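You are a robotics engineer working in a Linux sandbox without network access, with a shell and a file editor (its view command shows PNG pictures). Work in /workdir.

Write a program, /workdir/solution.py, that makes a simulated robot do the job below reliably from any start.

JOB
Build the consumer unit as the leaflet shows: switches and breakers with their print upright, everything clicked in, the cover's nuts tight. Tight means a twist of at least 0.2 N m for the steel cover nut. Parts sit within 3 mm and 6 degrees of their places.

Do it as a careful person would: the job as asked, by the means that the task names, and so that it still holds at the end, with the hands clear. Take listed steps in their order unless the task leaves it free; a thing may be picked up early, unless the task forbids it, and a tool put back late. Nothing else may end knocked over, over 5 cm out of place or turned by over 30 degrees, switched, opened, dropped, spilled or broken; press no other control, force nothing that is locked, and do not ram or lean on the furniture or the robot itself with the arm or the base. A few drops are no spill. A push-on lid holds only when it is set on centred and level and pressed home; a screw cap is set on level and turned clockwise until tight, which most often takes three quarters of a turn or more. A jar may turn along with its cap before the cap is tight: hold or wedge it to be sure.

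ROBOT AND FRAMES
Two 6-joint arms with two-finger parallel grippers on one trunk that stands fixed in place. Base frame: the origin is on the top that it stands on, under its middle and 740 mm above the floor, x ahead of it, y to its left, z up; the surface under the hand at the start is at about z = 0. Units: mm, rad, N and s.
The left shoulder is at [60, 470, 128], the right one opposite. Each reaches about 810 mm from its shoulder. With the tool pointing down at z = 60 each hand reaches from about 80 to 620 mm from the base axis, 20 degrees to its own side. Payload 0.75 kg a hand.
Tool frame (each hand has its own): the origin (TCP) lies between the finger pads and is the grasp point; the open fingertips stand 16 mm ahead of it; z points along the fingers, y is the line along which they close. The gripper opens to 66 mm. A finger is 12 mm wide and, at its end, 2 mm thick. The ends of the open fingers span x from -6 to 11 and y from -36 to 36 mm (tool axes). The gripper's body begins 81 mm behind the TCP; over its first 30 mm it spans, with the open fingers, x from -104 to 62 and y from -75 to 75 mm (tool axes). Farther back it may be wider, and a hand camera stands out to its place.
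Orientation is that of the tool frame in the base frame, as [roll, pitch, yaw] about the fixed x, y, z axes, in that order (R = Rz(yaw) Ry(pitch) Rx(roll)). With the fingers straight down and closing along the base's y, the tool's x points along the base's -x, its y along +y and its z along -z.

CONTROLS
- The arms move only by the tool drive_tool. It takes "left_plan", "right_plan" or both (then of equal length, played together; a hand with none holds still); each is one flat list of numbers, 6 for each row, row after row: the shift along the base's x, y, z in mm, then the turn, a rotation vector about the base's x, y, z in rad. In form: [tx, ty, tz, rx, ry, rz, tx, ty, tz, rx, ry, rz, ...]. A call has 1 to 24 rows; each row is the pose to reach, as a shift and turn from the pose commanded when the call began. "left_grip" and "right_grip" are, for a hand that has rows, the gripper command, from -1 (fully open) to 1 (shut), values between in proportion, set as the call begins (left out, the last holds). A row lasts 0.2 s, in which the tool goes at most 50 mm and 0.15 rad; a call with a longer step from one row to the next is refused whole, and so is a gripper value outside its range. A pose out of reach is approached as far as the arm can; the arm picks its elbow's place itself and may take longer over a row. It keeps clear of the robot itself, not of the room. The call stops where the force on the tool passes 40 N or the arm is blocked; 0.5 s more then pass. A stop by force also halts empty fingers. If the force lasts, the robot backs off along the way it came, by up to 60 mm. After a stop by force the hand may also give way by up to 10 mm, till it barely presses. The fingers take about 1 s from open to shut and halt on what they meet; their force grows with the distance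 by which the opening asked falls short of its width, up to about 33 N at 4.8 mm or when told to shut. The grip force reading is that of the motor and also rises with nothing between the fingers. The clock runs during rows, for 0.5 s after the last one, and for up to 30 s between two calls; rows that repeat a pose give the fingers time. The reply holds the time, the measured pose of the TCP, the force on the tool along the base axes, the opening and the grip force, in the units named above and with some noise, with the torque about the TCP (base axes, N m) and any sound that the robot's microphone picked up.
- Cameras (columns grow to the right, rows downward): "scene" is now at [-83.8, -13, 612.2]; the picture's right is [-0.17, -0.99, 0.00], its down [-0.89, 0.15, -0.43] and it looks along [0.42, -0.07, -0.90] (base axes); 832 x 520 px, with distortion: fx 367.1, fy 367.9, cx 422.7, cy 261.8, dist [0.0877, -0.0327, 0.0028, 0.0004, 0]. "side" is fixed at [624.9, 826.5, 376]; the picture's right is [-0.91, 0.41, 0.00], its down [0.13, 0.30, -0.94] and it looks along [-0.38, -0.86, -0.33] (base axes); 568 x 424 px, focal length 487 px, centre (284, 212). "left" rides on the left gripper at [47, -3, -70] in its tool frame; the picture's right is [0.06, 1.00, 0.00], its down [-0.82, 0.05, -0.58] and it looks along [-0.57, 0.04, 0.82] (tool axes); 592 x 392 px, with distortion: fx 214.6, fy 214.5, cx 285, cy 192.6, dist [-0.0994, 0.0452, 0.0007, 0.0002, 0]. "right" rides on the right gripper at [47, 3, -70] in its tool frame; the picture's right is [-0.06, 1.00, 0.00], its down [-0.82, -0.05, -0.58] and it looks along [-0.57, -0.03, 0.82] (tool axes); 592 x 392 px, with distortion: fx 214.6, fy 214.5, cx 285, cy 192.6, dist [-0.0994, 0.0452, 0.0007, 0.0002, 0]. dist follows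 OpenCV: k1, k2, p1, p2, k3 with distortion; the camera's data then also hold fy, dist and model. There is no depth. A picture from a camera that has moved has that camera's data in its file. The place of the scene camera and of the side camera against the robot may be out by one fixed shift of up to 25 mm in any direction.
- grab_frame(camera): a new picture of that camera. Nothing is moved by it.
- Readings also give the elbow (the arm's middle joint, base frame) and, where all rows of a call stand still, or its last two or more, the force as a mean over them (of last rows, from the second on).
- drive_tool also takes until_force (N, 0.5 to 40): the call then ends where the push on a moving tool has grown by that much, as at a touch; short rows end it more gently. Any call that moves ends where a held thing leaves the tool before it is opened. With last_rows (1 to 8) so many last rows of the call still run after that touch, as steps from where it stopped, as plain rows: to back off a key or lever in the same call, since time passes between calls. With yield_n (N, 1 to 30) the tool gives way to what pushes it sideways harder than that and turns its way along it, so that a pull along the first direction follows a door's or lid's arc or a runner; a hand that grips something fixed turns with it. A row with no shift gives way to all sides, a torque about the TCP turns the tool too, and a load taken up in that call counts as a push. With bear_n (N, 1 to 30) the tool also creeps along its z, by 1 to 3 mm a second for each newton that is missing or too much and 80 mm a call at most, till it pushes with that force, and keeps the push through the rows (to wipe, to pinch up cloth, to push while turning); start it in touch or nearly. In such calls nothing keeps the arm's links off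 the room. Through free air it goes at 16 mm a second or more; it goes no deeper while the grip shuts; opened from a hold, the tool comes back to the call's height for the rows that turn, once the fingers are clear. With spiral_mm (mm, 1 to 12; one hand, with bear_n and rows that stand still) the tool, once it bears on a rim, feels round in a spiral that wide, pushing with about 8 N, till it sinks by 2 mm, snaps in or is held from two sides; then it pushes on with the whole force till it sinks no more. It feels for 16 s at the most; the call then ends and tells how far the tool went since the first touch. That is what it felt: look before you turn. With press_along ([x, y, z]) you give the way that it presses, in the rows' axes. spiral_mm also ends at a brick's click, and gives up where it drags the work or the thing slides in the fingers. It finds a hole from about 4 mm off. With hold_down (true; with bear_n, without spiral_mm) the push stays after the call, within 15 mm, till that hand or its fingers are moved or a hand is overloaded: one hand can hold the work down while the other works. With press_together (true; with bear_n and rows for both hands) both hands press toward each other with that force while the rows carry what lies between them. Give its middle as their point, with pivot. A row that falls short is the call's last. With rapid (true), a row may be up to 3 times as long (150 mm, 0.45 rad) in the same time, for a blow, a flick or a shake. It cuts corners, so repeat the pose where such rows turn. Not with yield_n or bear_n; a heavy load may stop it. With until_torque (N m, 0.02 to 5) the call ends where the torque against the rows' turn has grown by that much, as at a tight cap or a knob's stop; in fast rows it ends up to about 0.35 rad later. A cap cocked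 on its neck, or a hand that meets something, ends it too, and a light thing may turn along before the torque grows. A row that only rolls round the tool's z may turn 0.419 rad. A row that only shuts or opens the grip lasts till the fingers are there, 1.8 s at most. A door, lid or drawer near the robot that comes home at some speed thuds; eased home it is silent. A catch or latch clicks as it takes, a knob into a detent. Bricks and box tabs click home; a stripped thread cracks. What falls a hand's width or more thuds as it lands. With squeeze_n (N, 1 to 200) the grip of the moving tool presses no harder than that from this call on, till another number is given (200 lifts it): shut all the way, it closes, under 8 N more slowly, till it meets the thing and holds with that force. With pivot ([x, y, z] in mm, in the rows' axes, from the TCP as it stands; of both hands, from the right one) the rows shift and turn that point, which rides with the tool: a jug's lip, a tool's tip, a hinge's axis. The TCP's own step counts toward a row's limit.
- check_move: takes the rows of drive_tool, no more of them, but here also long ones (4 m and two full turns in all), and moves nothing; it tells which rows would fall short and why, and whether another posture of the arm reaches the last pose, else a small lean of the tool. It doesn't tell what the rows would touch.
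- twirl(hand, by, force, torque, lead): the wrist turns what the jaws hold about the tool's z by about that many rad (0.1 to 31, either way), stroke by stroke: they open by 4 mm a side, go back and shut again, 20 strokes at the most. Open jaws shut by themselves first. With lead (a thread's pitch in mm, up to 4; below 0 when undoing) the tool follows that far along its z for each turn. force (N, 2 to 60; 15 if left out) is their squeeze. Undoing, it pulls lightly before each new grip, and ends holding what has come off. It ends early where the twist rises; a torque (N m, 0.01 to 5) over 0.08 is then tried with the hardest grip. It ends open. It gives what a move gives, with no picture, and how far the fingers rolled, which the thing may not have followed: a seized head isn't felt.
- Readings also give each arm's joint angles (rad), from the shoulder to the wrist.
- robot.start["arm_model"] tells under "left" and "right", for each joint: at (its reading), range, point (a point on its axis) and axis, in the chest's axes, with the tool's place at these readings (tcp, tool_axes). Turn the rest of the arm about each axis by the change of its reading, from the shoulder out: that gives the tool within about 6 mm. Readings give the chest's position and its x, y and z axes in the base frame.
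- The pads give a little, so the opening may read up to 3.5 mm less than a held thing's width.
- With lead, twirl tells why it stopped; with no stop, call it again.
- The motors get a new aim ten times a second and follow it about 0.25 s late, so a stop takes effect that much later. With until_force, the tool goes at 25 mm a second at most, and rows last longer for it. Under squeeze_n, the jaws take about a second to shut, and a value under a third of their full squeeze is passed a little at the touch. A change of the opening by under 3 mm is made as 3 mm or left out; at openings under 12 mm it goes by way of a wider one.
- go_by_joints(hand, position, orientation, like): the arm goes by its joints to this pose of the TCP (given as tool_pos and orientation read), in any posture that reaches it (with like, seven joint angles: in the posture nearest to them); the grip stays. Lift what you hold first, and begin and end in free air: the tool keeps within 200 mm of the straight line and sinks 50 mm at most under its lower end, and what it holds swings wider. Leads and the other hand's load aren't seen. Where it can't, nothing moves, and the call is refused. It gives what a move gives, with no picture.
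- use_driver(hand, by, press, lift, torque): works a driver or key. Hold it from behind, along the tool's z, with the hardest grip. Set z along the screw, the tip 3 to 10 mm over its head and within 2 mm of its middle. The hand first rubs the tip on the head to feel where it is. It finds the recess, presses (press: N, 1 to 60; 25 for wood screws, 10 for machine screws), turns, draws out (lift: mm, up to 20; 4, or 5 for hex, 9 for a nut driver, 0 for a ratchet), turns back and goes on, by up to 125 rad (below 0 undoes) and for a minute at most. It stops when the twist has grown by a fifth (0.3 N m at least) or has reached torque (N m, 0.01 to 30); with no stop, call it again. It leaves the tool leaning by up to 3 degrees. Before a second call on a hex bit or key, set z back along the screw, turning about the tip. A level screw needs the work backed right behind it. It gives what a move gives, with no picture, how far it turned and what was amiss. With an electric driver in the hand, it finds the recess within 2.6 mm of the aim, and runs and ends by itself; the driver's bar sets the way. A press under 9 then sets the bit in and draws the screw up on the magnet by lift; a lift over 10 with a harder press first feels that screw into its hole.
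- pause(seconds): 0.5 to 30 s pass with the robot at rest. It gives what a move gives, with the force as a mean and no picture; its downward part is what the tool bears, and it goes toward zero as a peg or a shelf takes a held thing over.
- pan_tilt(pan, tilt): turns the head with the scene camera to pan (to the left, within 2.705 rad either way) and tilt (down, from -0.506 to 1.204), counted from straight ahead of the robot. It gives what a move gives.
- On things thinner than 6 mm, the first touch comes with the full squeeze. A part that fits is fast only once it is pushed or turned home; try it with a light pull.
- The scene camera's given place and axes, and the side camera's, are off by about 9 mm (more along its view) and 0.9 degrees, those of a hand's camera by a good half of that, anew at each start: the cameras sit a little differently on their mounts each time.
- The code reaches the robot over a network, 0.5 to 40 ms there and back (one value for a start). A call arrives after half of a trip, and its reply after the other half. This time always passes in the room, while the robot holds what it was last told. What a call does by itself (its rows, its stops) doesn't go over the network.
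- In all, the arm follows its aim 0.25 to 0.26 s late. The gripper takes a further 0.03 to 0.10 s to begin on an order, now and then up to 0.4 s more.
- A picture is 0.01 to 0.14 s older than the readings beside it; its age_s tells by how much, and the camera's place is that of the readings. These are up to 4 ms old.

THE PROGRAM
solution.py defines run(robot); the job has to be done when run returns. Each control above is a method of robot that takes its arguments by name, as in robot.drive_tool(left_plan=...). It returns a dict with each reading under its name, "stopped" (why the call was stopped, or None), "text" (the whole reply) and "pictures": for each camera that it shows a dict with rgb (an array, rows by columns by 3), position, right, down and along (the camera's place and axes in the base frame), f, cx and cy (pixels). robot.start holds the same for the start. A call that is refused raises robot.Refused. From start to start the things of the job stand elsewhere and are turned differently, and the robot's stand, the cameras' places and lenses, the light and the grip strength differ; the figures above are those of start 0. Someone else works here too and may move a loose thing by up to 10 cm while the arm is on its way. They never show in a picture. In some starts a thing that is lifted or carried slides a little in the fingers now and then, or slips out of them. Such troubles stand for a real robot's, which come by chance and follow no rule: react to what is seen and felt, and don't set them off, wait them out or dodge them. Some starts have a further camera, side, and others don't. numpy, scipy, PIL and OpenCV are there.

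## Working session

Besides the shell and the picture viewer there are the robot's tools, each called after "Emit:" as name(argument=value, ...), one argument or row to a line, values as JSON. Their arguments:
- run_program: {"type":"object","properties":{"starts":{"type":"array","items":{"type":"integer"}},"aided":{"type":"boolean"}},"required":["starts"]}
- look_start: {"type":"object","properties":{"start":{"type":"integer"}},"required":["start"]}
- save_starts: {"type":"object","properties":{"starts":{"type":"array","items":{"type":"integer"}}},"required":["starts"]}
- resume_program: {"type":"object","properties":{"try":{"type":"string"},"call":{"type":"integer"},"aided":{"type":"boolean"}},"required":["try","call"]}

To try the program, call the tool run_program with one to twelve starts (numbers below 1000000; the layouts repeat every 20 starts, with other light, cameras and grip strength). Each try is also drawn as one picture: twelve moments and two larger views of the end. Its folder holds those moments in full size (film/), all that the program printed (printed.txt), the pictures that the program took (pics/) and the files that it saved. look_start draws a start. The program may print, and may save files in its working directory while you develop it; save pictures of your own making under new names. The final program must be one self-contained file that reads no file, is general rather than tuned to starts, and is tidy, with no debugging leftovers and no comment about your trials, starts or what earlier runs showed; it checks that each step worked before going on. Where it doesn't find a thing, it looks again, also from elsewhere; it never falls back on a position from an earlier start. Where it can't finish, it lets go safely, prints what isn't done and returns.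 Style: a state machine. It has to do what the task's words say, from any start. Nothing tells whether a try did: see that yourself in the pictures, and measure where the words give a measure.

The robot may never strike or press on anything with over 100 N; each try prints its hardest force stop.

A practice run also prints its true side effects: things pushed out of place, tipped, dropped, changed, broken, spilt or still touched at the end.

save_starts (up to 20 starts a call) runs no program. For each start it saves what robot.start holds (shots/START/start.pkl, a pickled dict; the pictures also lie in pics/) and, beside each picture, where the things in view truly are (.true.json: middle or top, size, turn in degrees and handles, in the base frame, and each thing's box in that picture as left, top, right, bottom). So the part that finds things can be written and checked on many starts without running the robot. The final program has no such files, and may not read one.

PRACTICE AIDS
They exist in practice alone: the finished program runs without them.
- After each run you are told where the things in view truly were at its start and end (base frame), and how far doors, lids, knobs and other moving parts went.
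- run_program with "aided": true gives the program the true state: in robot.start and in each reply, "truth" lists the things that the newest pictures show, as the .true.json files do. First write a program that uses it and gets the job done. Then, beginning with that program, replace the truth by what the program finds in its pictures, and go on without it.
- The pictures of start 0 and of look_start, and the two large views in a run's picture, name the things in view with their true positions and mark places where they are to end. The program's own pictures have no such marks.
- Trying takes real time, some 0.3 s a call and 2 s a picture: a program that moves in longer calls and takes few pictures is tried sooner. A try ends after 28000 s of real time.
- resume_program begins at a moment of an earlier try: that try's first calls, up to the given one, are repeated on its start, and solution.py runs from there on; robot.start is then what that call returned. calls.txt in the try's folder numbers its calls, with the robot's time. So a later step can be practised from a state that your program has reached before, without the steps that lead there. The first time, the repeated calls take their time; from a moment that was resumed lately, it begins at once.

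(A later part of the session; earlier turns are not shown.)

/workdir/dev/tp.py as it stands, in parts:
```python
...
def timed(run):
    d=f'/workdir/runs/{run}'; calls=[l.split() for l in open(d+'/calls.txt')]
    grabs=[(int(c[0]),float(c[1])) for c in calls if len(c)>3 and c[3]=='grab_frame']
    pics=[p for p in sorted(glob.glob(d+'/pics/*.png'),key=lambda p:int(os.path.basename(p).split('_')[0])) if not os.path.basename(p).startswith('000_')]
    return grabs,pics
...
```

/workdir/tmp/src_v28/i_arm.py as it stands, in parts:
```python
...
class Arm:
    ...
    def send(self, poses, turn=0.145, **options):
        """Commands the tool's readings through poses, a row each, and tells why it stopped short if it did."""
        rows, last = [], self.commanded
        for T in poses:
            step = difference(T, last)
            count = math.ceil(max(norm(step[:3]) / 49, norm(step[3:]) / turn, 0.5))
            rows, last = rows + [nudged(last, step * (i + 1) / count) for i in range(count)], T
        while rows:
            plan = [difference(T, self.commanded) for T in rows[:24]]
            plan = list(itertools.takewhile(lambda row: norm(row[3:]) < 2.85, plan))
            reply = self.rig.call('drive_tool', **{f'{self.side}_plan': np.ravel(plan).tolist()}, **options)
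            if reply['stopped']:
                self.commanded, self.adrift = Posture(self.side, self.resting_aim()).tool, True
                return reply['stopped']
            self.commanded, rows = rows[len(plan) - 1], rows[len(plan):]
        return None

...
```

```bash
cd /workdir; cmp solution.py tmp/solution_v28.py && echo same
cat src/g_room.py src/h_plan.py
```

```text
same


# ---------------------------------------------------------------- keeping clear

# The camera's post and the arms' pedestals; the leaflet with its stand, in the leaflet's own frame.
FIXTURES = blocks_of([box((-120, 50), (-50, 50), (0, 130), 'robot'), box((-130, 25), (-25, 25), (0, 700), 'robot'),
                      *(box((60 - r, 60 + r), (s * 470 - r, s * 470 + r), (0, top), 'robot')
                        for s in SIDES for r, top in ((105, 15), (75, 180)))])
LEAFLET = blocks_of([box((-210, 210), (0, 300), (-60, 0), 'white')])
LEAFLET_ON_BENCH = pose(rot_x(radians(60)), (0, 122, 3))
AMPLE, HIGH_ROAD = 30.0, 95.0


def beads_at(side, q, beads):
    """The forearm's beads and the given ones of the tool, in the base frame, for each row of joint angles."""
    posture = Posture(side, q)
    forearm = posture.elbow[:, None] + np.linspace(0, 1, 7)[:, None] * (posture.wrist - posture.elbow)[:, None]
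    points = np.hstack([beads[:, :3] @ posture.tool[:, :3, :3].transpose(0, 2, 1) + posture.tool[:, None, :3, 3], forearm])
    return points, np.append(beads[:, 3], np.full(7, 45))


def carried(kind, held_at):
    """The beads of a part that a hand holds at a pose in its tool frame."""
    return np.pad(apply(held_at, kind.beads), ((0, 0), (0, 1)))


class Room:
    """The ground, and obstacles that each have a pose and blocks; round ones are turned about their z."""

    def __init__(self, ground, obstacles):
        self.ground, self.obstacles = ground, obstacles

    @classmethod
    def of(cls, scene, without):
        return cls(scene.ground, [(np.eye(4), FIXTURES, False), (scene.bench.pose @ LEAFLET_ON_BENCH, LEAFLET, False)]
                   + [(thing.pose, thing.kind.blocks, thing.kind.round) for thing in scene.things if thing is not without])

    def with_arm(self, posture, opening):
        return Room(self.ground, self.obstacles + [
            (posture.tool, hand_blocks(opening), False),
            (pose(posture.forearm, posture.elbow), blocks_of(FOREARM_SHAPE.solids), False)])

    def clearance(self, points, radii):
        """How far each row of beads is from everything, up to AMPLE."""
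        flat, reach = points.reshape(-1, 3), np.tile(radii, len(points)) + AMPLE
        gaps = flat[:, 2] - self.ground(flat)
        for T, blocks, round_ in self.obstacles:
            low, high = blocks[:, 0].min(0), blocks[:, 1].max(0)
            top = T[2, 3] + np.maximum(T[2, :3] * low, T[2, :3] * high).sum()
            which = np.flatnonzero(flat[:, 2] - reach < top)
            local = (flat[which] - T[:3, 3]) @ T[:3, :3]
            near = np.maximum(low - local, local - high).max(1) < reach[which]
            which, local = which[near], local[near]
            if round_:
                local = np.column_stack([norm(local[:, :2], axis=1), np.zeros(len(local)), local[:, 2]])
            beyond = np.maximum(blocks[:, 0] - local[:, None], local[:, None] - blocks[:, 1])
            distance = norm(np.maximum(beyond, 0), axis=2) + np.minimum(beyond.max(2), 0)
            gaps[which] = np.minimum(gaps[which], distance.min(1))
        return np.minimum((gaps.reshape(len(points), -1) - radii).min(1), AMPLE)


def levers(side, path):
    """About how far the hand goes for each rad of each joint."""
    return np.array([norm(Posture(side, path).tool[:, :3, 3] - SHOULDERS[side], axis=1).max(), 450, 450, 250, 250, 250])


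def sampled(side, corners, pitch):
    """Joint angles along straight lines between corners, about that many mm of the hand's way apart."""
    path, scale = [corners[:1]], levers(side, corners)
    for a, b in itertools.pairwise(corners):
        path.append(np.linspace(a, b, 2 + int(norm((b - a) * scale) / pitch))[1:])
    return np.vstack(path)


def lacking(gaps, wanted, ramp):
    """The most by which the gaps along a path fall short; from its ends on, what is wanted grows by a ramp."""
    steps = ramp * np.arange(len(gaps))
    return (np.minimum(wanted, np.minimum(gaps[0] + steps, gaps[-1] + steps[::-1]) - 3) - gaps).max()


def route(room, side, start, goal, beads):
    """The corners of a way by the joints that keeps clear: straight if it can, else raised and drawn in."""
    draw, raised = np.random.default_rng(2), np.array([0, -1, 0, 0, 0, 0])
    detours = [[]] + [vias for lift in (0.07, 0.15, 0.27, 0.42) for a, b in [(start + raised * lift, goal + raised * lift)]
                      for vias in ([a], [b], [a, b])]
    for _ in range(90):
        lift, fold = draw.uniform(0.05, 0.4, 2), draw.uniform(0, 0.8)
        middle = start + (goal - start) * draw.random(6) + raised * (lift.mean() + fold) + (0, 0, 1.3 * fold, 0, 0, 0)
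        detours.append([start + raised * lift[0], np.clip(middle, LOWEST, HIGHEST), goal + raised * lift[1]])
    best, shortfall = None, 22
    for vias in detours:
        corners = np.array([start, *vias, goal])
        path = sampled(side, corners, 14)
        points, radii = beads_at(side, path, beads)
        gaps, heights = room.clearance(points, radii), (points[..., 2] - radii).min(1)
        short = max(lacking(gaps, AMPLE - 6, 2.5), min(6, 0.3 * lacking(heights, HIGH_ROAD, 5)))
        if leeway(path).min() > min(0, leeway(start), leeway(goal)) - 0.03 and gaps.min() > min(6, gaps[0], gaps[-1]) - 1 \
                and short < shortfall:
            best, shortfall = corners, short
            if shortfall <= 0:
                break
    return best


class Exit:
    """The straight way of a hand from where it holds a part to where it is clear, with or without the part.

    If need be, it stretches the arm a little past the joint angles that are used otherwise.
    """

    def __init__(self, room, side, kind, at, tool, opening, laden):
        line = np.repeat(tool[None], 18, 0)
        line[:, :3, 3] += np.arange(18)[:, None] * 8 * (UP if laden else -tool[:3, 2])
        path = joints_for(side, line)
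        path = path[np.logical_and.accumulate((leeway(path) > -0.12) & (np.abs(path - path[0]).max(1) < 1.2))]
        self.path, self.tightest, self.stretch = None, -np.inf, 0.0
        if len(path) > 1:
            hand = beads_at(side, path, hand_beads(round(opening)))
            gaps = room.clearance(*hand)
            load = beads_at(side, path, carried(kind, inverse(tool) @ at)) if laden else hand
            rest = (room if laden else Room(room.ground, [(at, kind.blocks, kind.round)])).clearance(*load)
            clear, stretch = np.minimum(np.minimum(gaps, rest), 20), np.maximum(-leeway(path), 0)
            end = (clear + 100 * (clear > 9) + 0.1 * np.minimum(load[0][..., 2].min(1), 90) - 400 * stretch).argmax()
            if clear[end] > 9:
                self.path, self.tightest, self.stretch = path[:end + 1], gaps[:end + 1].min(), stretch[end]


class Station:
    """A hand with a grip on a part at a pose: how it gets there and away, and what that costs."""

    def __init__(self, room, side, kind, at, grip, least, lifts=True):
        self.at, self.tool, self.least, self.cost = at, at @ grip.tool, least, np.inf
        for gap in (14, 8):
            self.opening = min(OPEN, grip.width + gap)
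            self.empty = self.laden = Exit(room, side, kind, at, self.tool, self.opening, False)
            if self.empty.tightest > least + 0.4 * (gap - 8):
                break
        if lifts and self.empty.tightest > least:
            self.laden = Exit(room, side, kind, at, self.tool, grip.width, True)
        tightest = min(self.empty.tightest, self.laden.tightest)
        if tightest > least:
            self.cost = 0.3 * (gap == 8) + 1.2 * max(0.0, 1 - (tightest - least) / 5) \
                + 40 * max(self.empty.stretch, self.laden.stretch)


# ---------------------------------------------------------------- planning the grips

# Corners of the hand that come nearest to the ground, and where the hands meet to pass a part over.
HAND_CORNERS = np.vstack([corners for corners, _ in HAND_BODY])
MEETING_POINTS = np.array([(290, 0, 170), (230, 0, 200), (330, 0, 230)])
SHOVE = 34.0
Move = collections.namedtuple('Move', 'action arm grip station taker', defaults=[None])


def strain(side, tools, floor):
    """What poses of the tool cost the arm, with no regard to things in the way; infinite if it can't take them."""
    cost = np.full(tools.shape[:-2], np.inf)
    lowest = (tools[..., 2, :3] @ HAND_CORNERS.T).min(-1) + tools[..., 2, 3]
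    likely = (tools[..., 2, 2] < 0.1) & (lowest > floor)
    q = joints_for(side, tools[likely])
    tilt, room = np.arccos(np.clip(-tools[likely][:, 2, 2], -1, 1)), leeway(q)
    cost[likely] = np.where(room > 0, 1 + 0.5 * tilt ** 2 + 5 * np.maximum(0, 1.1 - q[:, 2]) ** 2
                            + 8 * np.maximum(0, 0.25 - room) ** 2 + 2 * (tilt > 1.1) * (lowest[likely] < 70), np.inf)
    return cost


def reach_in(kind, tool):
    """How far the fingertips of a grip reach past the part's nearest edge between them."""
    points = apply(inverse(tool), kind.beads)
    return TIP[2] - points[np.abs(points[:, 0] - TIP[0]) < 16, 2].min()


def free_spots(scene, room, kind):
    """Flat and roomy spots, to the left, in the middle and to the right, where a part can be set down."""
    spots = np.mgrid[130:420:15, -360:361:15].reshape(2, -1).T
    around = turns(np.arange(12) * pi / 6, 2)[:, :2, 0] * (0.85 * kind.shape.radius + 6)
    spots = spots[np.ptp(scene.ground(spots[:, None] + around), axis=1) == 0]
    beads = np.pad(spots, ((0, 0), (0, 1)), constant_values=20)[:, None] + 0.0
    gaps = Room(lambda points: -np.inf, room.obstacles).clearance(beads, np.array([kind.shape.radius + 25]))
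    spots, gaps = spots[gaps > -15], gaps[gaps > -15]
    return [spots[(norm(spots - aim, axis=1) - 2.5 * gaps).argmin()]
            for aim in ((210, 0), (250, 190), (250, -190)) if len(spots)]


def shove_for(scene, arms, part):
    """The push along one of a part's axes that gains it the most room, or None; the fingers push along their y."""
    room, beads, moves = Room.of(scene, part), apply(part.pose, part.kind.beads), []
    bottom = beads[:, 2].min()
    walls = Room(lambda points: -np.inf, room.obstacles + [(scene.bench.pose, BENCH.blocks, False)] * int(bottom < 3))
    for axis, sign, arm in itertools.product(part.pose[:3, :3].T, SIDES, arms):
        R = pointing(heading(axis) + sign * pi / 2)
        tip = part.middle + R[:, 1] * (((beads - part.middle) @ R[:, 1] - 0.4 * (beads[:, 2] - bottom)).min() - 3)
        tool = pose(R, (*tip[:2], max(scene.ground(tip) - 1, bottom + 3)) - R @ TIP)
        ways = [Exit(room, arm.side, part.kind, part.pose, shifted(tool, by * R[:, 1]), 0, False) for by in (0, SHOVE)]
        gap = walls.clearance(beads[None] + SHOVE * R[:, 1], np.zeros(len(beads)))[0]
        if abs(axis[2]) < 0.5 and gap > 8 and min(way.tightest for way in ways) > -1.5:
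            moves.append((strain(arm.side, tool[None], 0)[0] - gap / 5,
                          Move('shove', arm, Grip(inverse(part.pose) @ tool, 0, np.inf), ways[0])))
    return min(moves, key=lambda move: move[0])[1] if moves else None


class Planner:
    """Finds the cheapest chain of picks, set-downs and hand-overs that brings a part to a seat, or to any free spot.

    Its graph joins holds (an arm with a grip) to the poses at which they can take or leave the part,
    and these to places, which gather the poses that look the same: the goal, where the part is now, and
    others. Edges are checked for collisions only once they lie on the cheapest path; least is the gap
    that they must leave. After setbacks, chance has a say in the costs, so that other ways are tried.
    A part that stays is only gripped where it is, and not lifted.
    """

    def __init__(self, scene, arms, thing, seat, least, setbacks, stays):
        self.arms, self.kind, self.room, self.stays = arms, thing.kind, Room.of(scene, thing), stays
        self.seats, self.least, self.checked = seat is not None, least, {}
        kind, holder = thing.kind, next((arm for arm in arms if arm.held is thing), None)
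        self.grips = list(kind.grips) + ([holder.actual_grip()] if holder else [])
        self.spare = np.array([9] * len(kind.grips) + [3] * bool(holder))
        self.holds = list(itertools.product(arms, self.grips))
        usable = np.array([not holder or grip is not self.grips[-1] or arm is holder for arm, grip in self.holds])
        places = [(0, scene.base.pose @ seat)] if self.seats else []
        places += [] if holder else [(1, self.levelled(thing))]
        stances = itertools.product([] if stays else free_spots(scene, self.room, kind), kind.stable)
        places += [((i + 2) * self.seats, kind.resting(R, spot, scene.ground(spot))) for i, (spot, R) in enumerate(stances)]
        self.place = np.repeat([number for number, _ in places], len(kind.same))
        self.poses = np.array([T @ same for _, T in places for same in kind.same]).reshape(-1, 4, 4)
        self.goal = len(self.holds) + len(self.poses)
        self.start = (arms.index(holder) + 1) * len(self.grips) - 1 if holder else self.goal + 1

        cost = self.strains(self.poses, scene.ground(self.poses[:, :3, 3]))
        cost[~usable] = np.inf
        if self.seats:
            cost[:, self.place == 0] += [[self.seating(grip, same) for same in kind.same] for _, grip in self.holds]
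        hold, at = np.nonzero(np.isfinite(cost))
        weight = cost[hold, at]
        for i in np.flatnonzero((self.place[at] == 1) | (hold == self.start)):
            arm, grip = self.holds[hold[i]]
            weight[i] += 0.1 * norm(joints_for(arm.side, self.poses[at[i]] @ grip.tool) - arm.q)
        edges = [(hold, len(self.holds) + at, weight)] + ([self.hand_overs(usable)] if kind in BARS else [])
        rows, columns, weights = map(np.concatenate, zip(*edges))
        weights += np.random.default_rng(setbacks).random(len(weights)) * min(setbacks, 3) * 0.6
        self.graph = csr_matrix((np.append(weights, np.full(len(self.poses), 0.01)), (
            np.append(rows, np.arange(len(self.holds), self.goal)), np.append(columns, self.goal + self.place))),
            shape=(self.goal + len(places) + 2,) * 2)

    def seating(self, grip, same):
        """What a grip costs at the seat; for a module more if it leans over the others or hides its side from the camera."""
        if self.kind not in MODULES:
            return grip.seating
        tool = same @ grip.tool
        aside = abs((tool @ self.arms[0].camera.local)[0, 3]) - self.kind.shape.high[0]
        return grip.seating * (4 if tool[0, 2] > 0 else 1) + 2 * max(0.0, 1 - aside / 27)

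    @staticmethod
    def levelled(thing):
        """A thing's pose; a round one is turned about its axis till its y is level."""
        T = thing.pose
        return T @ pose(rot_z(math.atan2(T[2, 1], T[2, 0]))) if thing.kind.round else T

    def strains(self, poses, ground):
        tools = poses @ np.array([grip.tool for grip in self.grips])[:, None]
        return np.vstack([strain(arm.side, tools, ground + self.spare[:, None]) for arm in self.arms])

    def hand_overs(self, usable):
        """The edges between holds of the two arms that can meet in the air, each at an own part of the bar."""
        self.meetings = np.array([pose(R, MEETING_POINTS[i % 3]) for i, R in enumerate(
            Rotation.random(450, np.random.default_rng(3)).as_matrix())])
        self.meeting_cost = self.strains(self.meetings, 70)
        self.meeting_cost[~usable] = np.inf
        left, right = np.split(self.meeting_cost, 2)
        along = np.array([apply(grip.tool, TIP)[0] for grip in self.grips])
        cost = np.where(np.abs(along[:, None] - along) > 20, (left[:, None] + right).min(2), np.inf)
        a, b = np.nonzero(np.isfinite(cost))
        return a, b + len(self.grips), cost[a, b] + 0.5

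    def check(self, a, b):
        """The stations that an edge stands for, and what they add to its cost."""
        arm, grip = self.holds[a]
        if b >= len(self.holds):
            at = b - len(self.holds)
            least = self.least - 2 * (self.stays or self.seats and self.place[at] == 0)
            station = Station(self.room, arm.side, self.kind, self.poses[at], grip, least, not self.stays)
            return {a: station}, station.cost
        for i in np.argsort(self.meeting_cost[a] + self.meeting_cost[b])[:3]:
            stations = {}
            for own, other in ((a, b), (b, a)):
                (arm, grip), (partner, its_grip) = self.holds[own], self.holds[other]
                posture = Posture(partner.side, joints_for(partner.side, self.meetings[i] @ its_grip.tool))
                stations[own] = Station(self.room.with_arm(posture, its_grip.width), arm.side, self.kind,
                                        self.meetings[i], grip, 4.0, lifts=False)
            if np.isfinite(cost := stations[a].cost + stations[b].cost):
                return stations, cost
        return None, np.inf

    def chain(self):
        """The nodes of the cheapest path that is free of collisions, or None."""
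        for _ in range(400):
            cost, before = dijkstra(self.graph, directed=False, indices=self.goal, return_predecessors=True)
            if cost[self.start] > 100:
                return None
            nodes = [self.start]
            while nodes[-1] != self.goal:
                nodes.append(before[nodes[-1]])
            fresh = [edge for edge in map(tuple, map(sorted, itertools.pairwise(nodes)))
                     if edge[0] < len(self.holds) and edge not in self.checked]
            if not fresh:
                return nodes
            for edge in fresh:
                self.checked[edge], extra = self.check(*edge)
                self.graph[edge] += min(extra, 1000)
                if np.isinf(extra):
                    break
            else:
                if len(self.checked) > 40:
                    return nodes
        return None

    def next_move(self):
        nodes = self.chain()
        if nodes is None:
            return None
        if self.start >= len(self.holds):
            hold, action = nodes[2], 'pick'
            return Move(action, *self.holds[hold], self.checked[hold, nodes[1]][hold])
        stations = self.checked[tuple(sorted(nodes[:2]))]
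        if nodes[1] < len(self.holds):
            return Move('hand_over', *self.holds[self.start], stations[self.start],
                        Move('pick', *self.holds[nodes[1]], stations[nodes[1]]))
        action = 'seat' if self.seats and self.place[nodes[1] - len(self.holds)] == 0 else 'set_down'
        return Move(action, *self.holds[self.start], stations[self.start])
```

View /workdir/runs/031_start248/film.png

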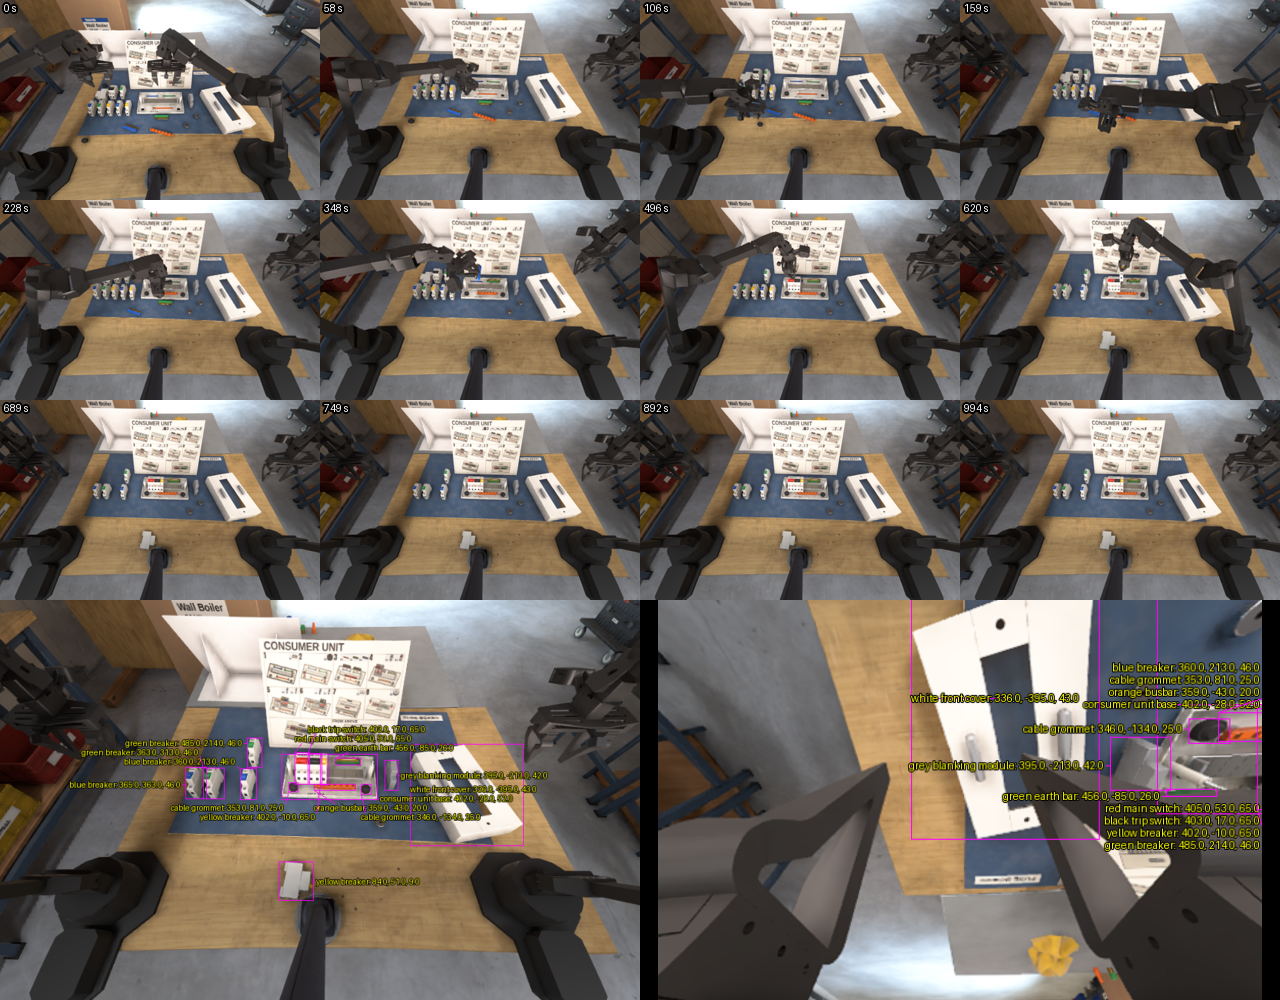

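View /workdir/runs/031_start251/film.png

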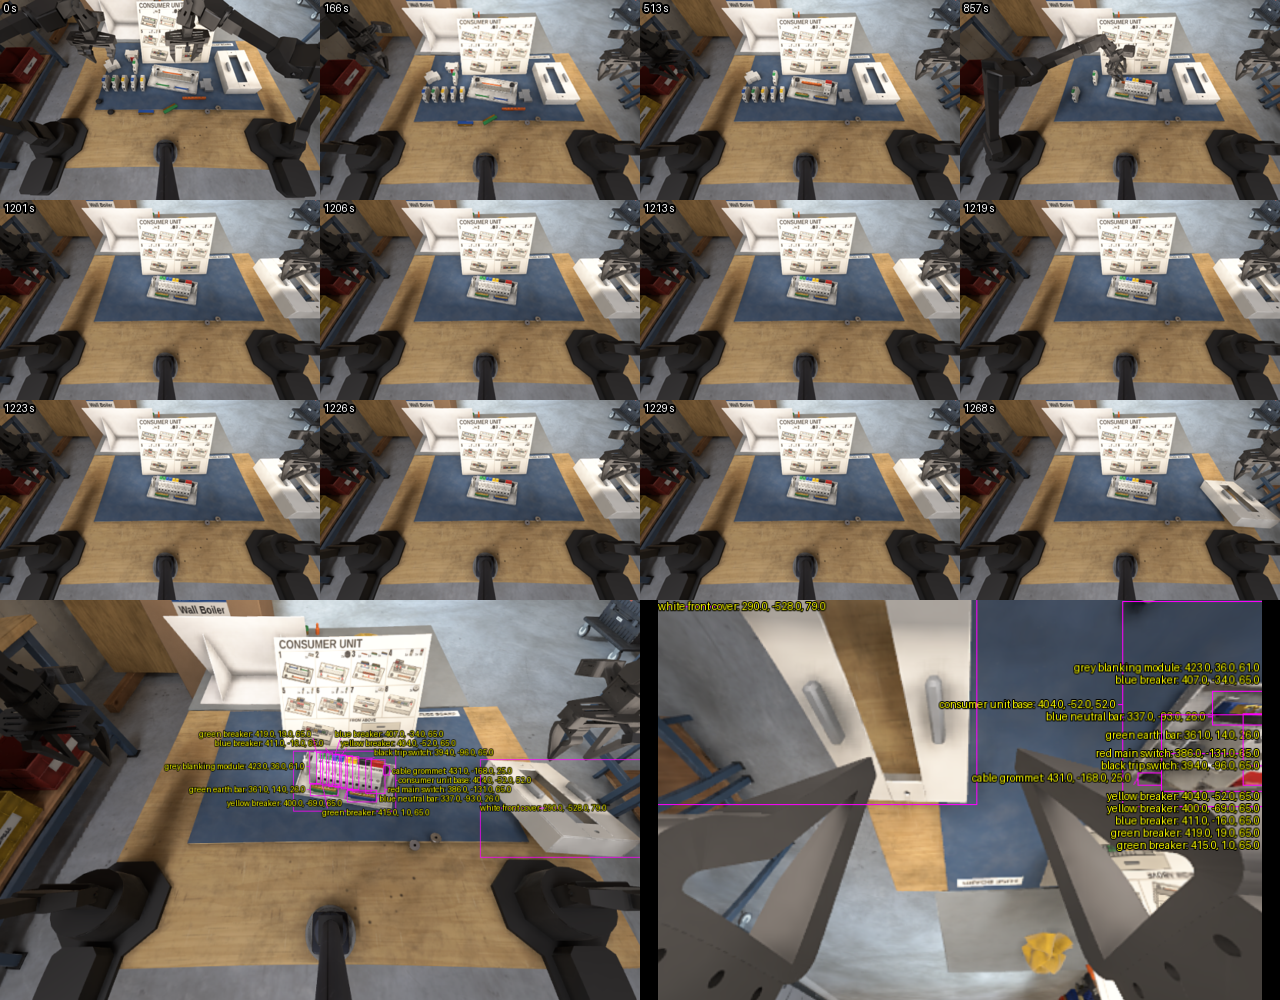

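```bash
cd /workdir; export OMP_NUM_THREADS=1 OPENBLAS_NUM_THREADS=1; cat dev/tp.py; cat dev/off.py; awk '$2>1100 && $2<1200' runs/031_start251/calls.txt | tr '\n' ';' | sed 's/drive_tool/d/g; s/grab_frame/G/g; s/ s / /g'; echo; python3 dev/tp.py 031_start251 1125 1190 4 0.66 16
```

```text
"""tp.py RUN t0 t1 [cols] [scale] [max]: montage of the pictures a run took between two times -> tmp/v.png"""
import sys,glob,os,cv2,numpy as np
def timed(run):
    d=f'/workdir/runs/{run}'; calls=[l.split() for l in open(d+'/calls.txt')]
    grabs=[(int(c[0]),float(c[1])) for c in calls if len(c)>3 and c[3]=='grab_frame']
    pics=[p for p in sorted(glob.glob(d+'/pics/*.png'),key=lambda p:int(os.path.basename(p).split('_')[0])) if not os.path.basename(p).startswith('000_')]
    return grabs,pics
def montage(items,cols,sc,out='/workdir/tmp/v.png'):
    tiles=[]
    for label,im in items:
        im=cv2.resize(im,(int(592*sc),int(392*sc)),interpolation=cv2.INTER_AREA if sc<1 else cv2.INTER_CUBIC)
        cv2.putText(im,label,(4,16),0,.5,(0,0,0),3); cv2.putText(im,label,(4,16),0,.5,(0,255,255),1); tiles.append(im)
    tiles+=[np.zeros_like(tiles[0])]*(-len(tiles)%cols)
    cv2.imwrite(out,np.vstack([np.hstack(tiles[i:i+cols]) for i in range(0,len(tiles),cols)]))
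if __name__=='__main__':
    a=sys.argv; grabs,pics=timed(a[1]); cols=int(a[4]) if len(a)>4 else 3; sc=float(a[5]) if len(a)>5 else .85; mx=int(a[6]) if len(a)>6 else 12
    print(len(grabs),len(pics))
    sel=[(f'#{n} {t:.0f}s {os.path.basename(p)[:-4]}',p) for (n,t),p in zip(grabs,pics) if float(a[2])<=t<=float(a[3])]
    if len(sel)>mx: sel=[sel[int(i)] for i in np.linspace(0,len(sel)-1,mx)]
    print([s[0] for s in sel]); montage([(l,cv2.imread(p)) for l,p in sel],cols,sc)
"""offline helpers on a run's saved pictures"""
import sys,json,glob,os,pickle,cv2,numpy as np
sys.path.insert(0,'/workdir/dev'); import mk,tp
ns={}; mk.load_src(ns); globals().update(ns)
def shot_of(run,name):
    run=run if '_' in run else '026_start'+run
    p=glob.glob(f'/workdir/runs/{run}/pics/{name}*.png')[0]
    s=json.load(open(p[:-4]+'.json')); s['rgb']=cv2.imread(p)[...,::-1].copy(); s['name']=os.path.basename(p)[:-4]; return s
def gains_of(shot):
    c=Camera(Belief(),'x',np.eye(4),spread(1,1)); pic=Picture(shot)
    px=np.mgrid[:pic.width:3,:pic.height:3].reshape(2,-1).T; c.balance(pic.colours(px[pic.usable(px)])); return c.gains
def rel(A,B): 
    d=difference(inverse(A)@B,np.eye(4)); return np.round(np.r_[d[:3],np.degrees(d[3:])],1)
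def pic_of(shot,opening=None,gains=None):
    pic=Picture(shot,gains_of(shot) if gains is None else gains); tool=None
    if opening is not None:
        s=1 if 'left' in shot['name'] else -1
        R=Rotation.from_matrix(np.column_stack([[.06*s,1,0],[-.82,.05*s,-.58],[-.57,.035*s,.82]])).as_matrix()
        tool=find_fingers(pic,opening,inverse(pose(R,(47,-3*s,-70)))).pose
        pic.blank_out(pic.covered([apply(tool,c) for c,_ in finger_solids(opening)],3))
    return pic,tool
706 1104.1 d;707 1106.2 d;708 1107.0 d;709 1107.0 G;710 1108.9 d;711 1109.0 G;712 1110.2 d;713 1111.7 d;714 1111.8 G;715 1113.4 d;716 1113.4 G;717 1114.4 d;718 1115.5 d;719 1118.7 d;720 1118.7 G;721 1123.5 d;722 1123.5 G;723 1127.5 d;724 1127.5 G;725 1128.9 d;726 1129.8 d;727 1130.7 d;728 1132.9 d;729 1134.4 d;730 1136.2 d;731 1137.7 d;732 1139.5 d;733 1139.5 G;734 1141.5 d;735 1142.6 d;736 1142.6 G;737 1145.7 d;738 1145.7 G;739 1147.4 d;740 1149.3 d;741 1150.7 d;742 1152.4 d;743 1154.2 d;744 1155.9 d;745 1157.4 d;746 1157.5 G;747 1159.2 d;748 1160.3 d;749 1160.4 G;750 1163.5 d;751 1163.5 G;752 1165.1 d;753 1166.6 d;754 1168.3 d;755 1169.9 d;756 1171.6 d;757 1173.4 d;758 1174.9 d;759 1176.5 d;760 1176.5 G;761 1178.2 d;762 1179.5 d;763 1179.5 G;764 1182.6 d;765 1183.4 d;766 1186.9 d;767 1187.0 G;768 1187.8 d;769 1193.0 d;770 1197.8 d;771 1197.8 G;772 1198.7 d;773 1198.8 G;774 1199.7 d;775 1199.7 G;
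278 278
['#724 1128s 774_right', '#733 1140s 783_right', '#736 1143s 786_right', '#738 1146s 788_right', '#746 1158s 796_right', '#749 1160s 800_right', '#751 1164s 802_right', '#760 1176s 811_right', '#763 1180s 814_right', '#767 1187s 818_scene']
```

View /workdir/tmp/v.png

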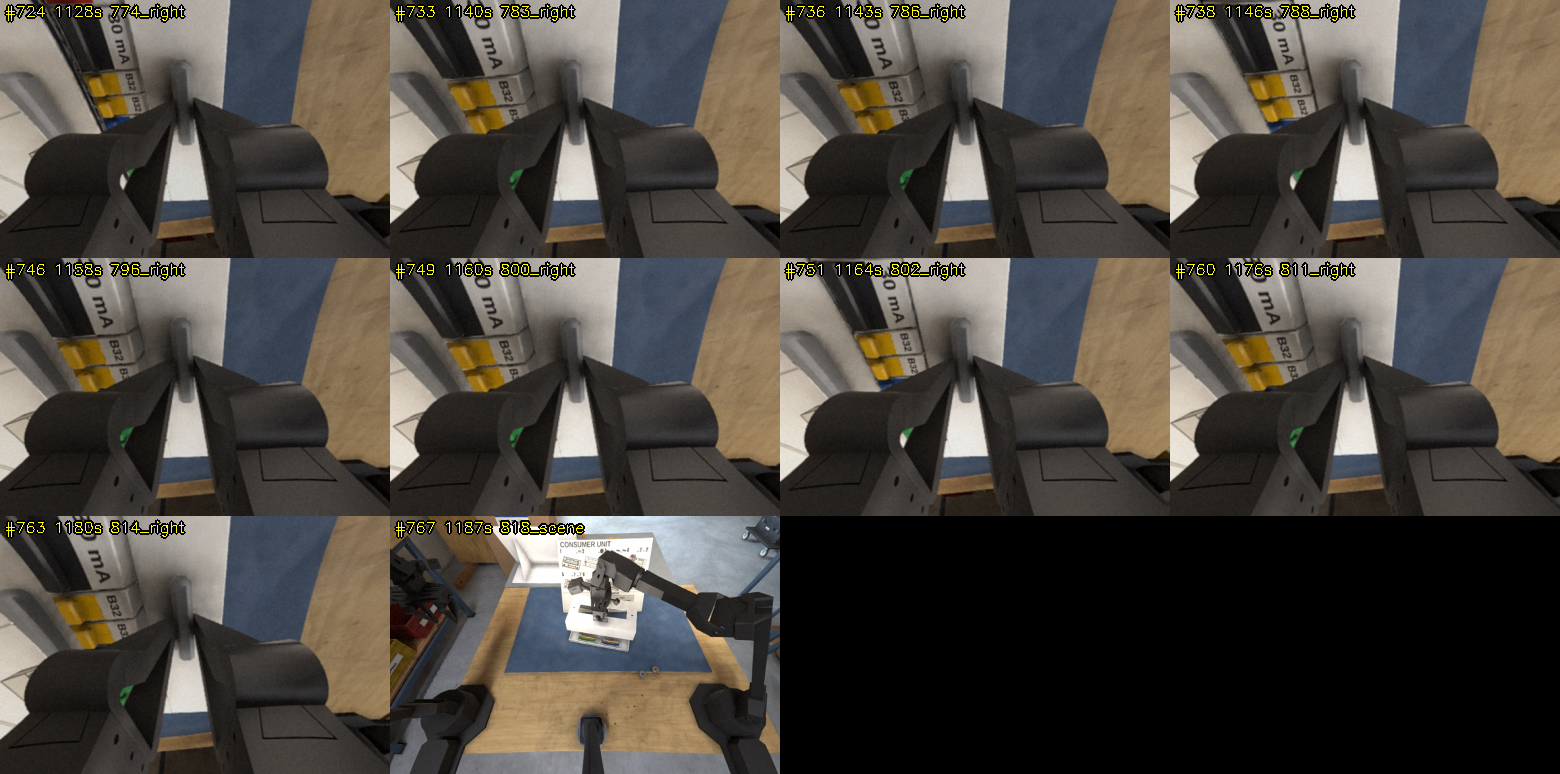

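```bash
cd /workdir; cat src/c3_kinds.py; grep -n -A14 "def cover\|^COVER_\|def base" src/c2_parts.py | head -70
```

```text
X, Y, Z = np.eye(3)
Grip = collections.namedtuple('Grip', 'tool width seating')


def grips(point, closing, outward, leans, width, seats=False, rise=0, sink=0, tip=TIP):
    """Grips with the fingertips at a point, the hand leaning about the line that it closes along.

    A leaning hand holds the part farther out by up to rise, and reaches past the point by up to sink.
    """
    found = []
    for lean, flip in itertools.product(leans, SIDES):
        z, y = -rot(closing * radians(lean)) @ outward, flip * closing
        R = np.column_stack([np.cross(y, z), y, z])
        at = point + (outward * rise + z * sink) * abs(math.sin(radians(lean)))
        found.append(Grip(pose(R, at - R @ tip), width, (lean / 27) ** 2 if seats and abs(lean) <= 45 else np.inf))
    return found


def module_grips(poles):
    """Across the nose, which seats it; across its height and across its width, to move it."""
    found = grips((0, 0, 50.5), Y, Z, range(-90, 91, 15), 44.8, True, 7)
    for x, y in itertools.product(SIDES, SIDES):
        found += grips((0, 33 * y, 22), Z, x * X, (-30, 0, 30), 44)
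    for lean in range(0, 360, 45):
        outward = rot_x(radians(lean)) @ Z
        found += grips(np.array([0, 0, 28]) + 11 * outward, X, outward, [0], 18 * poles - 0.7)
    return found


def bar_grips(height, hold):
    """Across the middle, which seats it; across one end, to hand it over."""
    return grips((0, 0, hold), Y, Z, range(-45, 46, 15), 12, True, 1.5) \
        + grips((29, 0, 7), Y, Z, range(30, 181, 30), 12) + grips((-29, 0, 7), Y, Z, range(-180, -29, 30), 12) \
        + [grip for s in SIDES
           for grip in grips((28 * s, 0, height / 2), Z, X * s, (-90, -75, -60, -45, 45, 60, 75, 90), height)]


# How a part goes in: the heights over its seat at which it meets what guides it and at which it is surely
# inside that, how well it has to be lined up, how far along the rail it is aimed off, and whether it clicks.
Entry = collections.namedtuple('Entry', 'meets inside tolerance aside clicks', defaults=[0, True])


class Kind:
    """What the parts of one sort share: their shape, how they lie, and how they are held.

    ups and rare_ups are the directions that point up as they lie. Half turns about the axes in halves leave
    them the same, and about those in flips nearly so, which is best told by looking at their tops.
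    """

    def __init__(self, name, shape, ups, rare_ups=(), halves=(), flips=(), round_=False, grips=(), entry=None):
        self.name, self.shape, self.round, self.entry = name, shape, round_, entry
        self.grips = [grip for grip in grips if self.clears(grip)]
        self.halves = [np.eye(3)] + [rot(axis * pi) for axis in halves]
        self.same = np.array([self.turned(R) for half in self.halves
                              for R in turns(np.arange(24 if round_ else 1) * pi / 12, 2) @ half])
        self.flips = [self.turned(rot(axis * pi)) for axis in flips]
        self.blocks = blocks_of(shape.solids)
        self.beads = thinned(shape.edge[shape.sharp], 2 + shape.radius / 12)
        stances = []
        for i, up in enumerate([*ups, *rare_ups]):
            rest = rot_between(up, UP) if up[2] >= 0 else rot_x(pi)
            period = next(n for n in (1, 15, 30) if self.turn_between(rot_z(n * pi / 15) @ rest, rest) < 0.01)
            stances += [(rot_z(n * pi / 15) @ rest, i >= len(ups)) for n in range(period)]
        self.stances, self.rare = map(np.array, zip(*stances))
        self.stable = self.stances[~self.rare | (np.abs(self.stances[:, 2, 0]) > 0.9)]
        self.heights = self.stances[:, 2] @ shape.middle - (self.stances[:, 2] @ shape.hull.T).min(1)

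    def clears(self, grip):
        """Whether the fingers, a little open, are clear of the part."""
        beads = hand_beads(round(grip.width + 4))
        return (self.shape.distance(apply(grip.tool, beads[:, :3])) - beads[:, 3]).min() > 0

    def stance_of(self, T):
        """The number of a stance that has the same side up as a pose."""
        return (self.stances[:, 2] @ T[2, :3]).argmax()

    def turned(self, R):
        return pose(R, self.shape.middle - R @ self.shape.middle)

    def turn_between(self, A, B):
        """The least turn that makes two orientations look the same."""
        if self.round:
            return min(math.acos(np.clip(A[:, 2] @ B @ half[:, 2], -1, 1)) for half in self.halves)
        return min(math.acos(np.clip((np.sum(A * (B @ half)) - 1) / 2, -1, 1)) for half in self.halves)

    def resting(self, R, middle, ground):
        """The pose with this orientation that has its middle over a point and touches the ground."""
        return pose(R, (*(middle[:2] - (R @ self.shape.middle)[:2]), ground - (self.shape.hull @ R[2]).min()))


def unit_of(parts):
    """The base with the parts that have been built into it."""
    solids = base_solids() + [(apply(part.local, corners), paint) for part in parts for corners, paint in part.kind.shape.solids]
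    return Kind('base', Shape(solids, lines=[((x, -16, 23.9), (x, 16, 23.9)) for x in range(-81, 82, 18)]), [Z])


def module(name, colour, poles):
    lying = [X, -X]
    return Kind(name, Shape(module_solids(colour, poles), 1.0), [Z] + lying * (poles - 1), lying * (2 - poles) + [Y, -Y],
                flips=[Z], grips=module_grips(poles), entry=Entry(5, 4, sizes((1.2, 1.2, 2), 1.3), -0.5))


def terminal_bar(name, colour):
    return Kind(name, Shape(bar_solids(colour), 0.8), [Z, Y], [-Z], [Z], grips=bar_grips(25, 9),
                entry=Entry(7.3, 6, sizes((0.9, 0.9, 2), (2.5, 1.3, 1.1))))


BENCH, BASE = Kind('bench', Shape(bench_solids(), 3.0), [Z]), unit_of([])
COVER = Kind('cover', Shape(cover_solids(), 1.5), [Z], halves=[Z],
             grips=grips((0, -52, 56), Y, Z, range(-45, 46, 15), 12, True, 4),
             entry=Entry(23, 10, sizes((0.7, 0.7, 2), (1, 0.7, 0.35)), clicks=False))
GROMMET = Kind('grommet', Shape(grommet_solids(), 0.6), [Z, X], [-Z, unit(X + Z)], flips=[X], round_=True,
               grips=grips((0, 0, 11), Y, Z, range(0, 181, 10), 28, True, 1.5, 2.5),
               entry=Entry(6, 4.5, sizes((0.8, 0.8, 2), (2, 2, 180))))
NUT = Kind('nut', Shape(nut_solids(), 0.6), [Z], [X, -Z], flips=[X], round_=True,
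           grips=grips((0, 0, 9.5), Y, Z, [0], 26, True, tip=TIP * Z)
           + grips((0, 0, 9), Y, Z, (20, 40, 50, 70, 90, 110, 130, 140, 160, 180), 26, False, 1, 2),
           entry=Entry(18.5, 13, sizes((0.7, 0.7, 2), (1.5, 1.5, 180)), clicks=False))
BUSBAR = Kind('busbar', Shape(busbar_solids(), 0.8), [Z], [Y, -Z], [Z], [X], grips=bar_grips(14, 6),
              entry=Entry(7.3, 6, sizes((0.8, 0.8, 2), (2.5, 1, 0.7)), clicks=False))
EARTH_BAR, NEUTRAL_BAR = terminal_bar('earth bar', 'green'), terminal_bar('neutral bar', 'blue')
MAIN_SWITCH, TRIP_SWITCH = module('main switch', 'red', 2), module('trip switch', 'black', 2)
YELLOW, BLUE, GREEN = (module(f'{colour} breaker', colour, 1) for colour in ('yellow', 'blue', 'green'))
BLANK = Kind('blanking module', Shape(module_solids(None, 1), 1.0), [Z, X], [Y, -Z], [Z], grips=module_grips(1),
             entry=Entry(21, 4, sizes((0.9, 1.2, 2), 1.1), 1.0))
BARS = (BUSBAR, EARTH_BAR, NEUTRAL_BAR)
MODULES = (MAIN_SWITCH, TRIP_SWITCH, YELLOW, BLUE, GREEN, BLANK)
# Kinds that are searched for together, and those that differ by the colour of their levers alone.
FAMILIES = ((COVER,), MODULES, (BUSBAR,), (EARTH_BAR,), (NEUTRAL_BAR,), (GROMMET, NUT))
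FAMILY = {kind: family for family in FAMILIES for kind in family}
TWINS = {kind: twins for twins in (MODULES[:2], MODULES[2:5]) for kind in twins}

# The leaflet's steps: a kind of part, and its seat in the base.
STEPS = [(kind, pose(None, seat)) for kind, seat in (
    *((GROMMET, (*hole, FLOOR + 0.1)) for hole in HOLES),
    *((kind, (*seat[:2], FLOOR)) for kind, seat in zip(BARS, BAR_SEATS.values())),
    *((kind, (x, 0, 19)) for kind, x in ((MAIN_SWITCH, -81), (TRIP_SWITCH, -45), (YELLOW, -18), (YELLOW, 0), (BLUE, 18),
                                         (BLUE, 36), (GREEN, 54), (GREEN, 72), (BLANK, 90))),
    (COVER, (0, 0, 15.3)),
    *((NUT, (*stud, 66.3)) for stud in STUDS))]
20:def base_solids():
21-    solids = [box((-140, 140), (-80, 80), (0, FLOOR), 'white'),
22-              box((-107.4, 107.4), (-16.75, 16.75), (FLOOR, 23.5), 'white'),
23-              box((-107.4, 107.4), (-16.75, 16.75), (23.5, 23.9), 'rail')]
24-    stop = ((99.6, 23.9), (107, 23.9), (107, 40), (102.6, 40), (99.6, 36.8))
25-    wall = ((0, FLOOR), (4, FLOOR), (4, 11.6), (1.8, 11.6), (0, 9.2))
26-    for s, stud, hole in zip(SIDES, STUDS, HOLES):
27-        solids += [box((-140, 140), (s * 80, s * 76.8), (0, 15.3), 'white'),
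28-                   box((s * 140, s * 136.8), (-80, 80), (0, 15.3), 'white'),
29-                   (np.array([(s * x, y, z) for x, z in stop for y in (-15, 15)]), 'grey'),
30-                   lathe(*stud, [(7.1, FLOOR), (7.1, 63.5)], 'white'),
31-                   lathe(*stud, [(2.95, 63.5), (2.95, 83.3), (1.8, 85)], 'steel', 12),
32-                   lathe(*hole, [(10.6, FLOOR), (10.6, FLOOR + 0.3)], 'black', 16),
33-                   *ring(*hole, [(10.4, FLOOR), (14.3, FLOOR), (14.3, 10.4), (10.4, 10.4)], 'white')]
34-    for colour, (x, y, half) in BAR_SEATS.items():
--
80:def cover_solids():
81-    handle = ((30, 3, 54), (27, 6, 54), (30, 3, 65), (27, 6, 65), (27, 3, 68), (27, 3, 51))
82-    solids = []
83-    for s, stud in zip(SIDES, STUDS):
84-        solids += [box((-140, 140), (s * 23.8, s * 80), (49, 51), 'white'),
85-                   box((s * 100.3, s * 140), (-23.8, 23.8), (49, 51), 'white'),
86-                   box((-140, 140), (s * 77, s * 80), (0, 49), 'white'),
87-                   box((s * 137, s * 140), (-77, 77), (0, 49), 'white'),
88-                   (np.array([(a * x, s * 52 + b * y, z) for a in SIDES for b in SIDES for x, y, z in handle]), 'grey'),
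89-                   lathe(*stud, [(3.75, 51), (3.75, 51.1)], 'black', 12)]
90-    return solids
```

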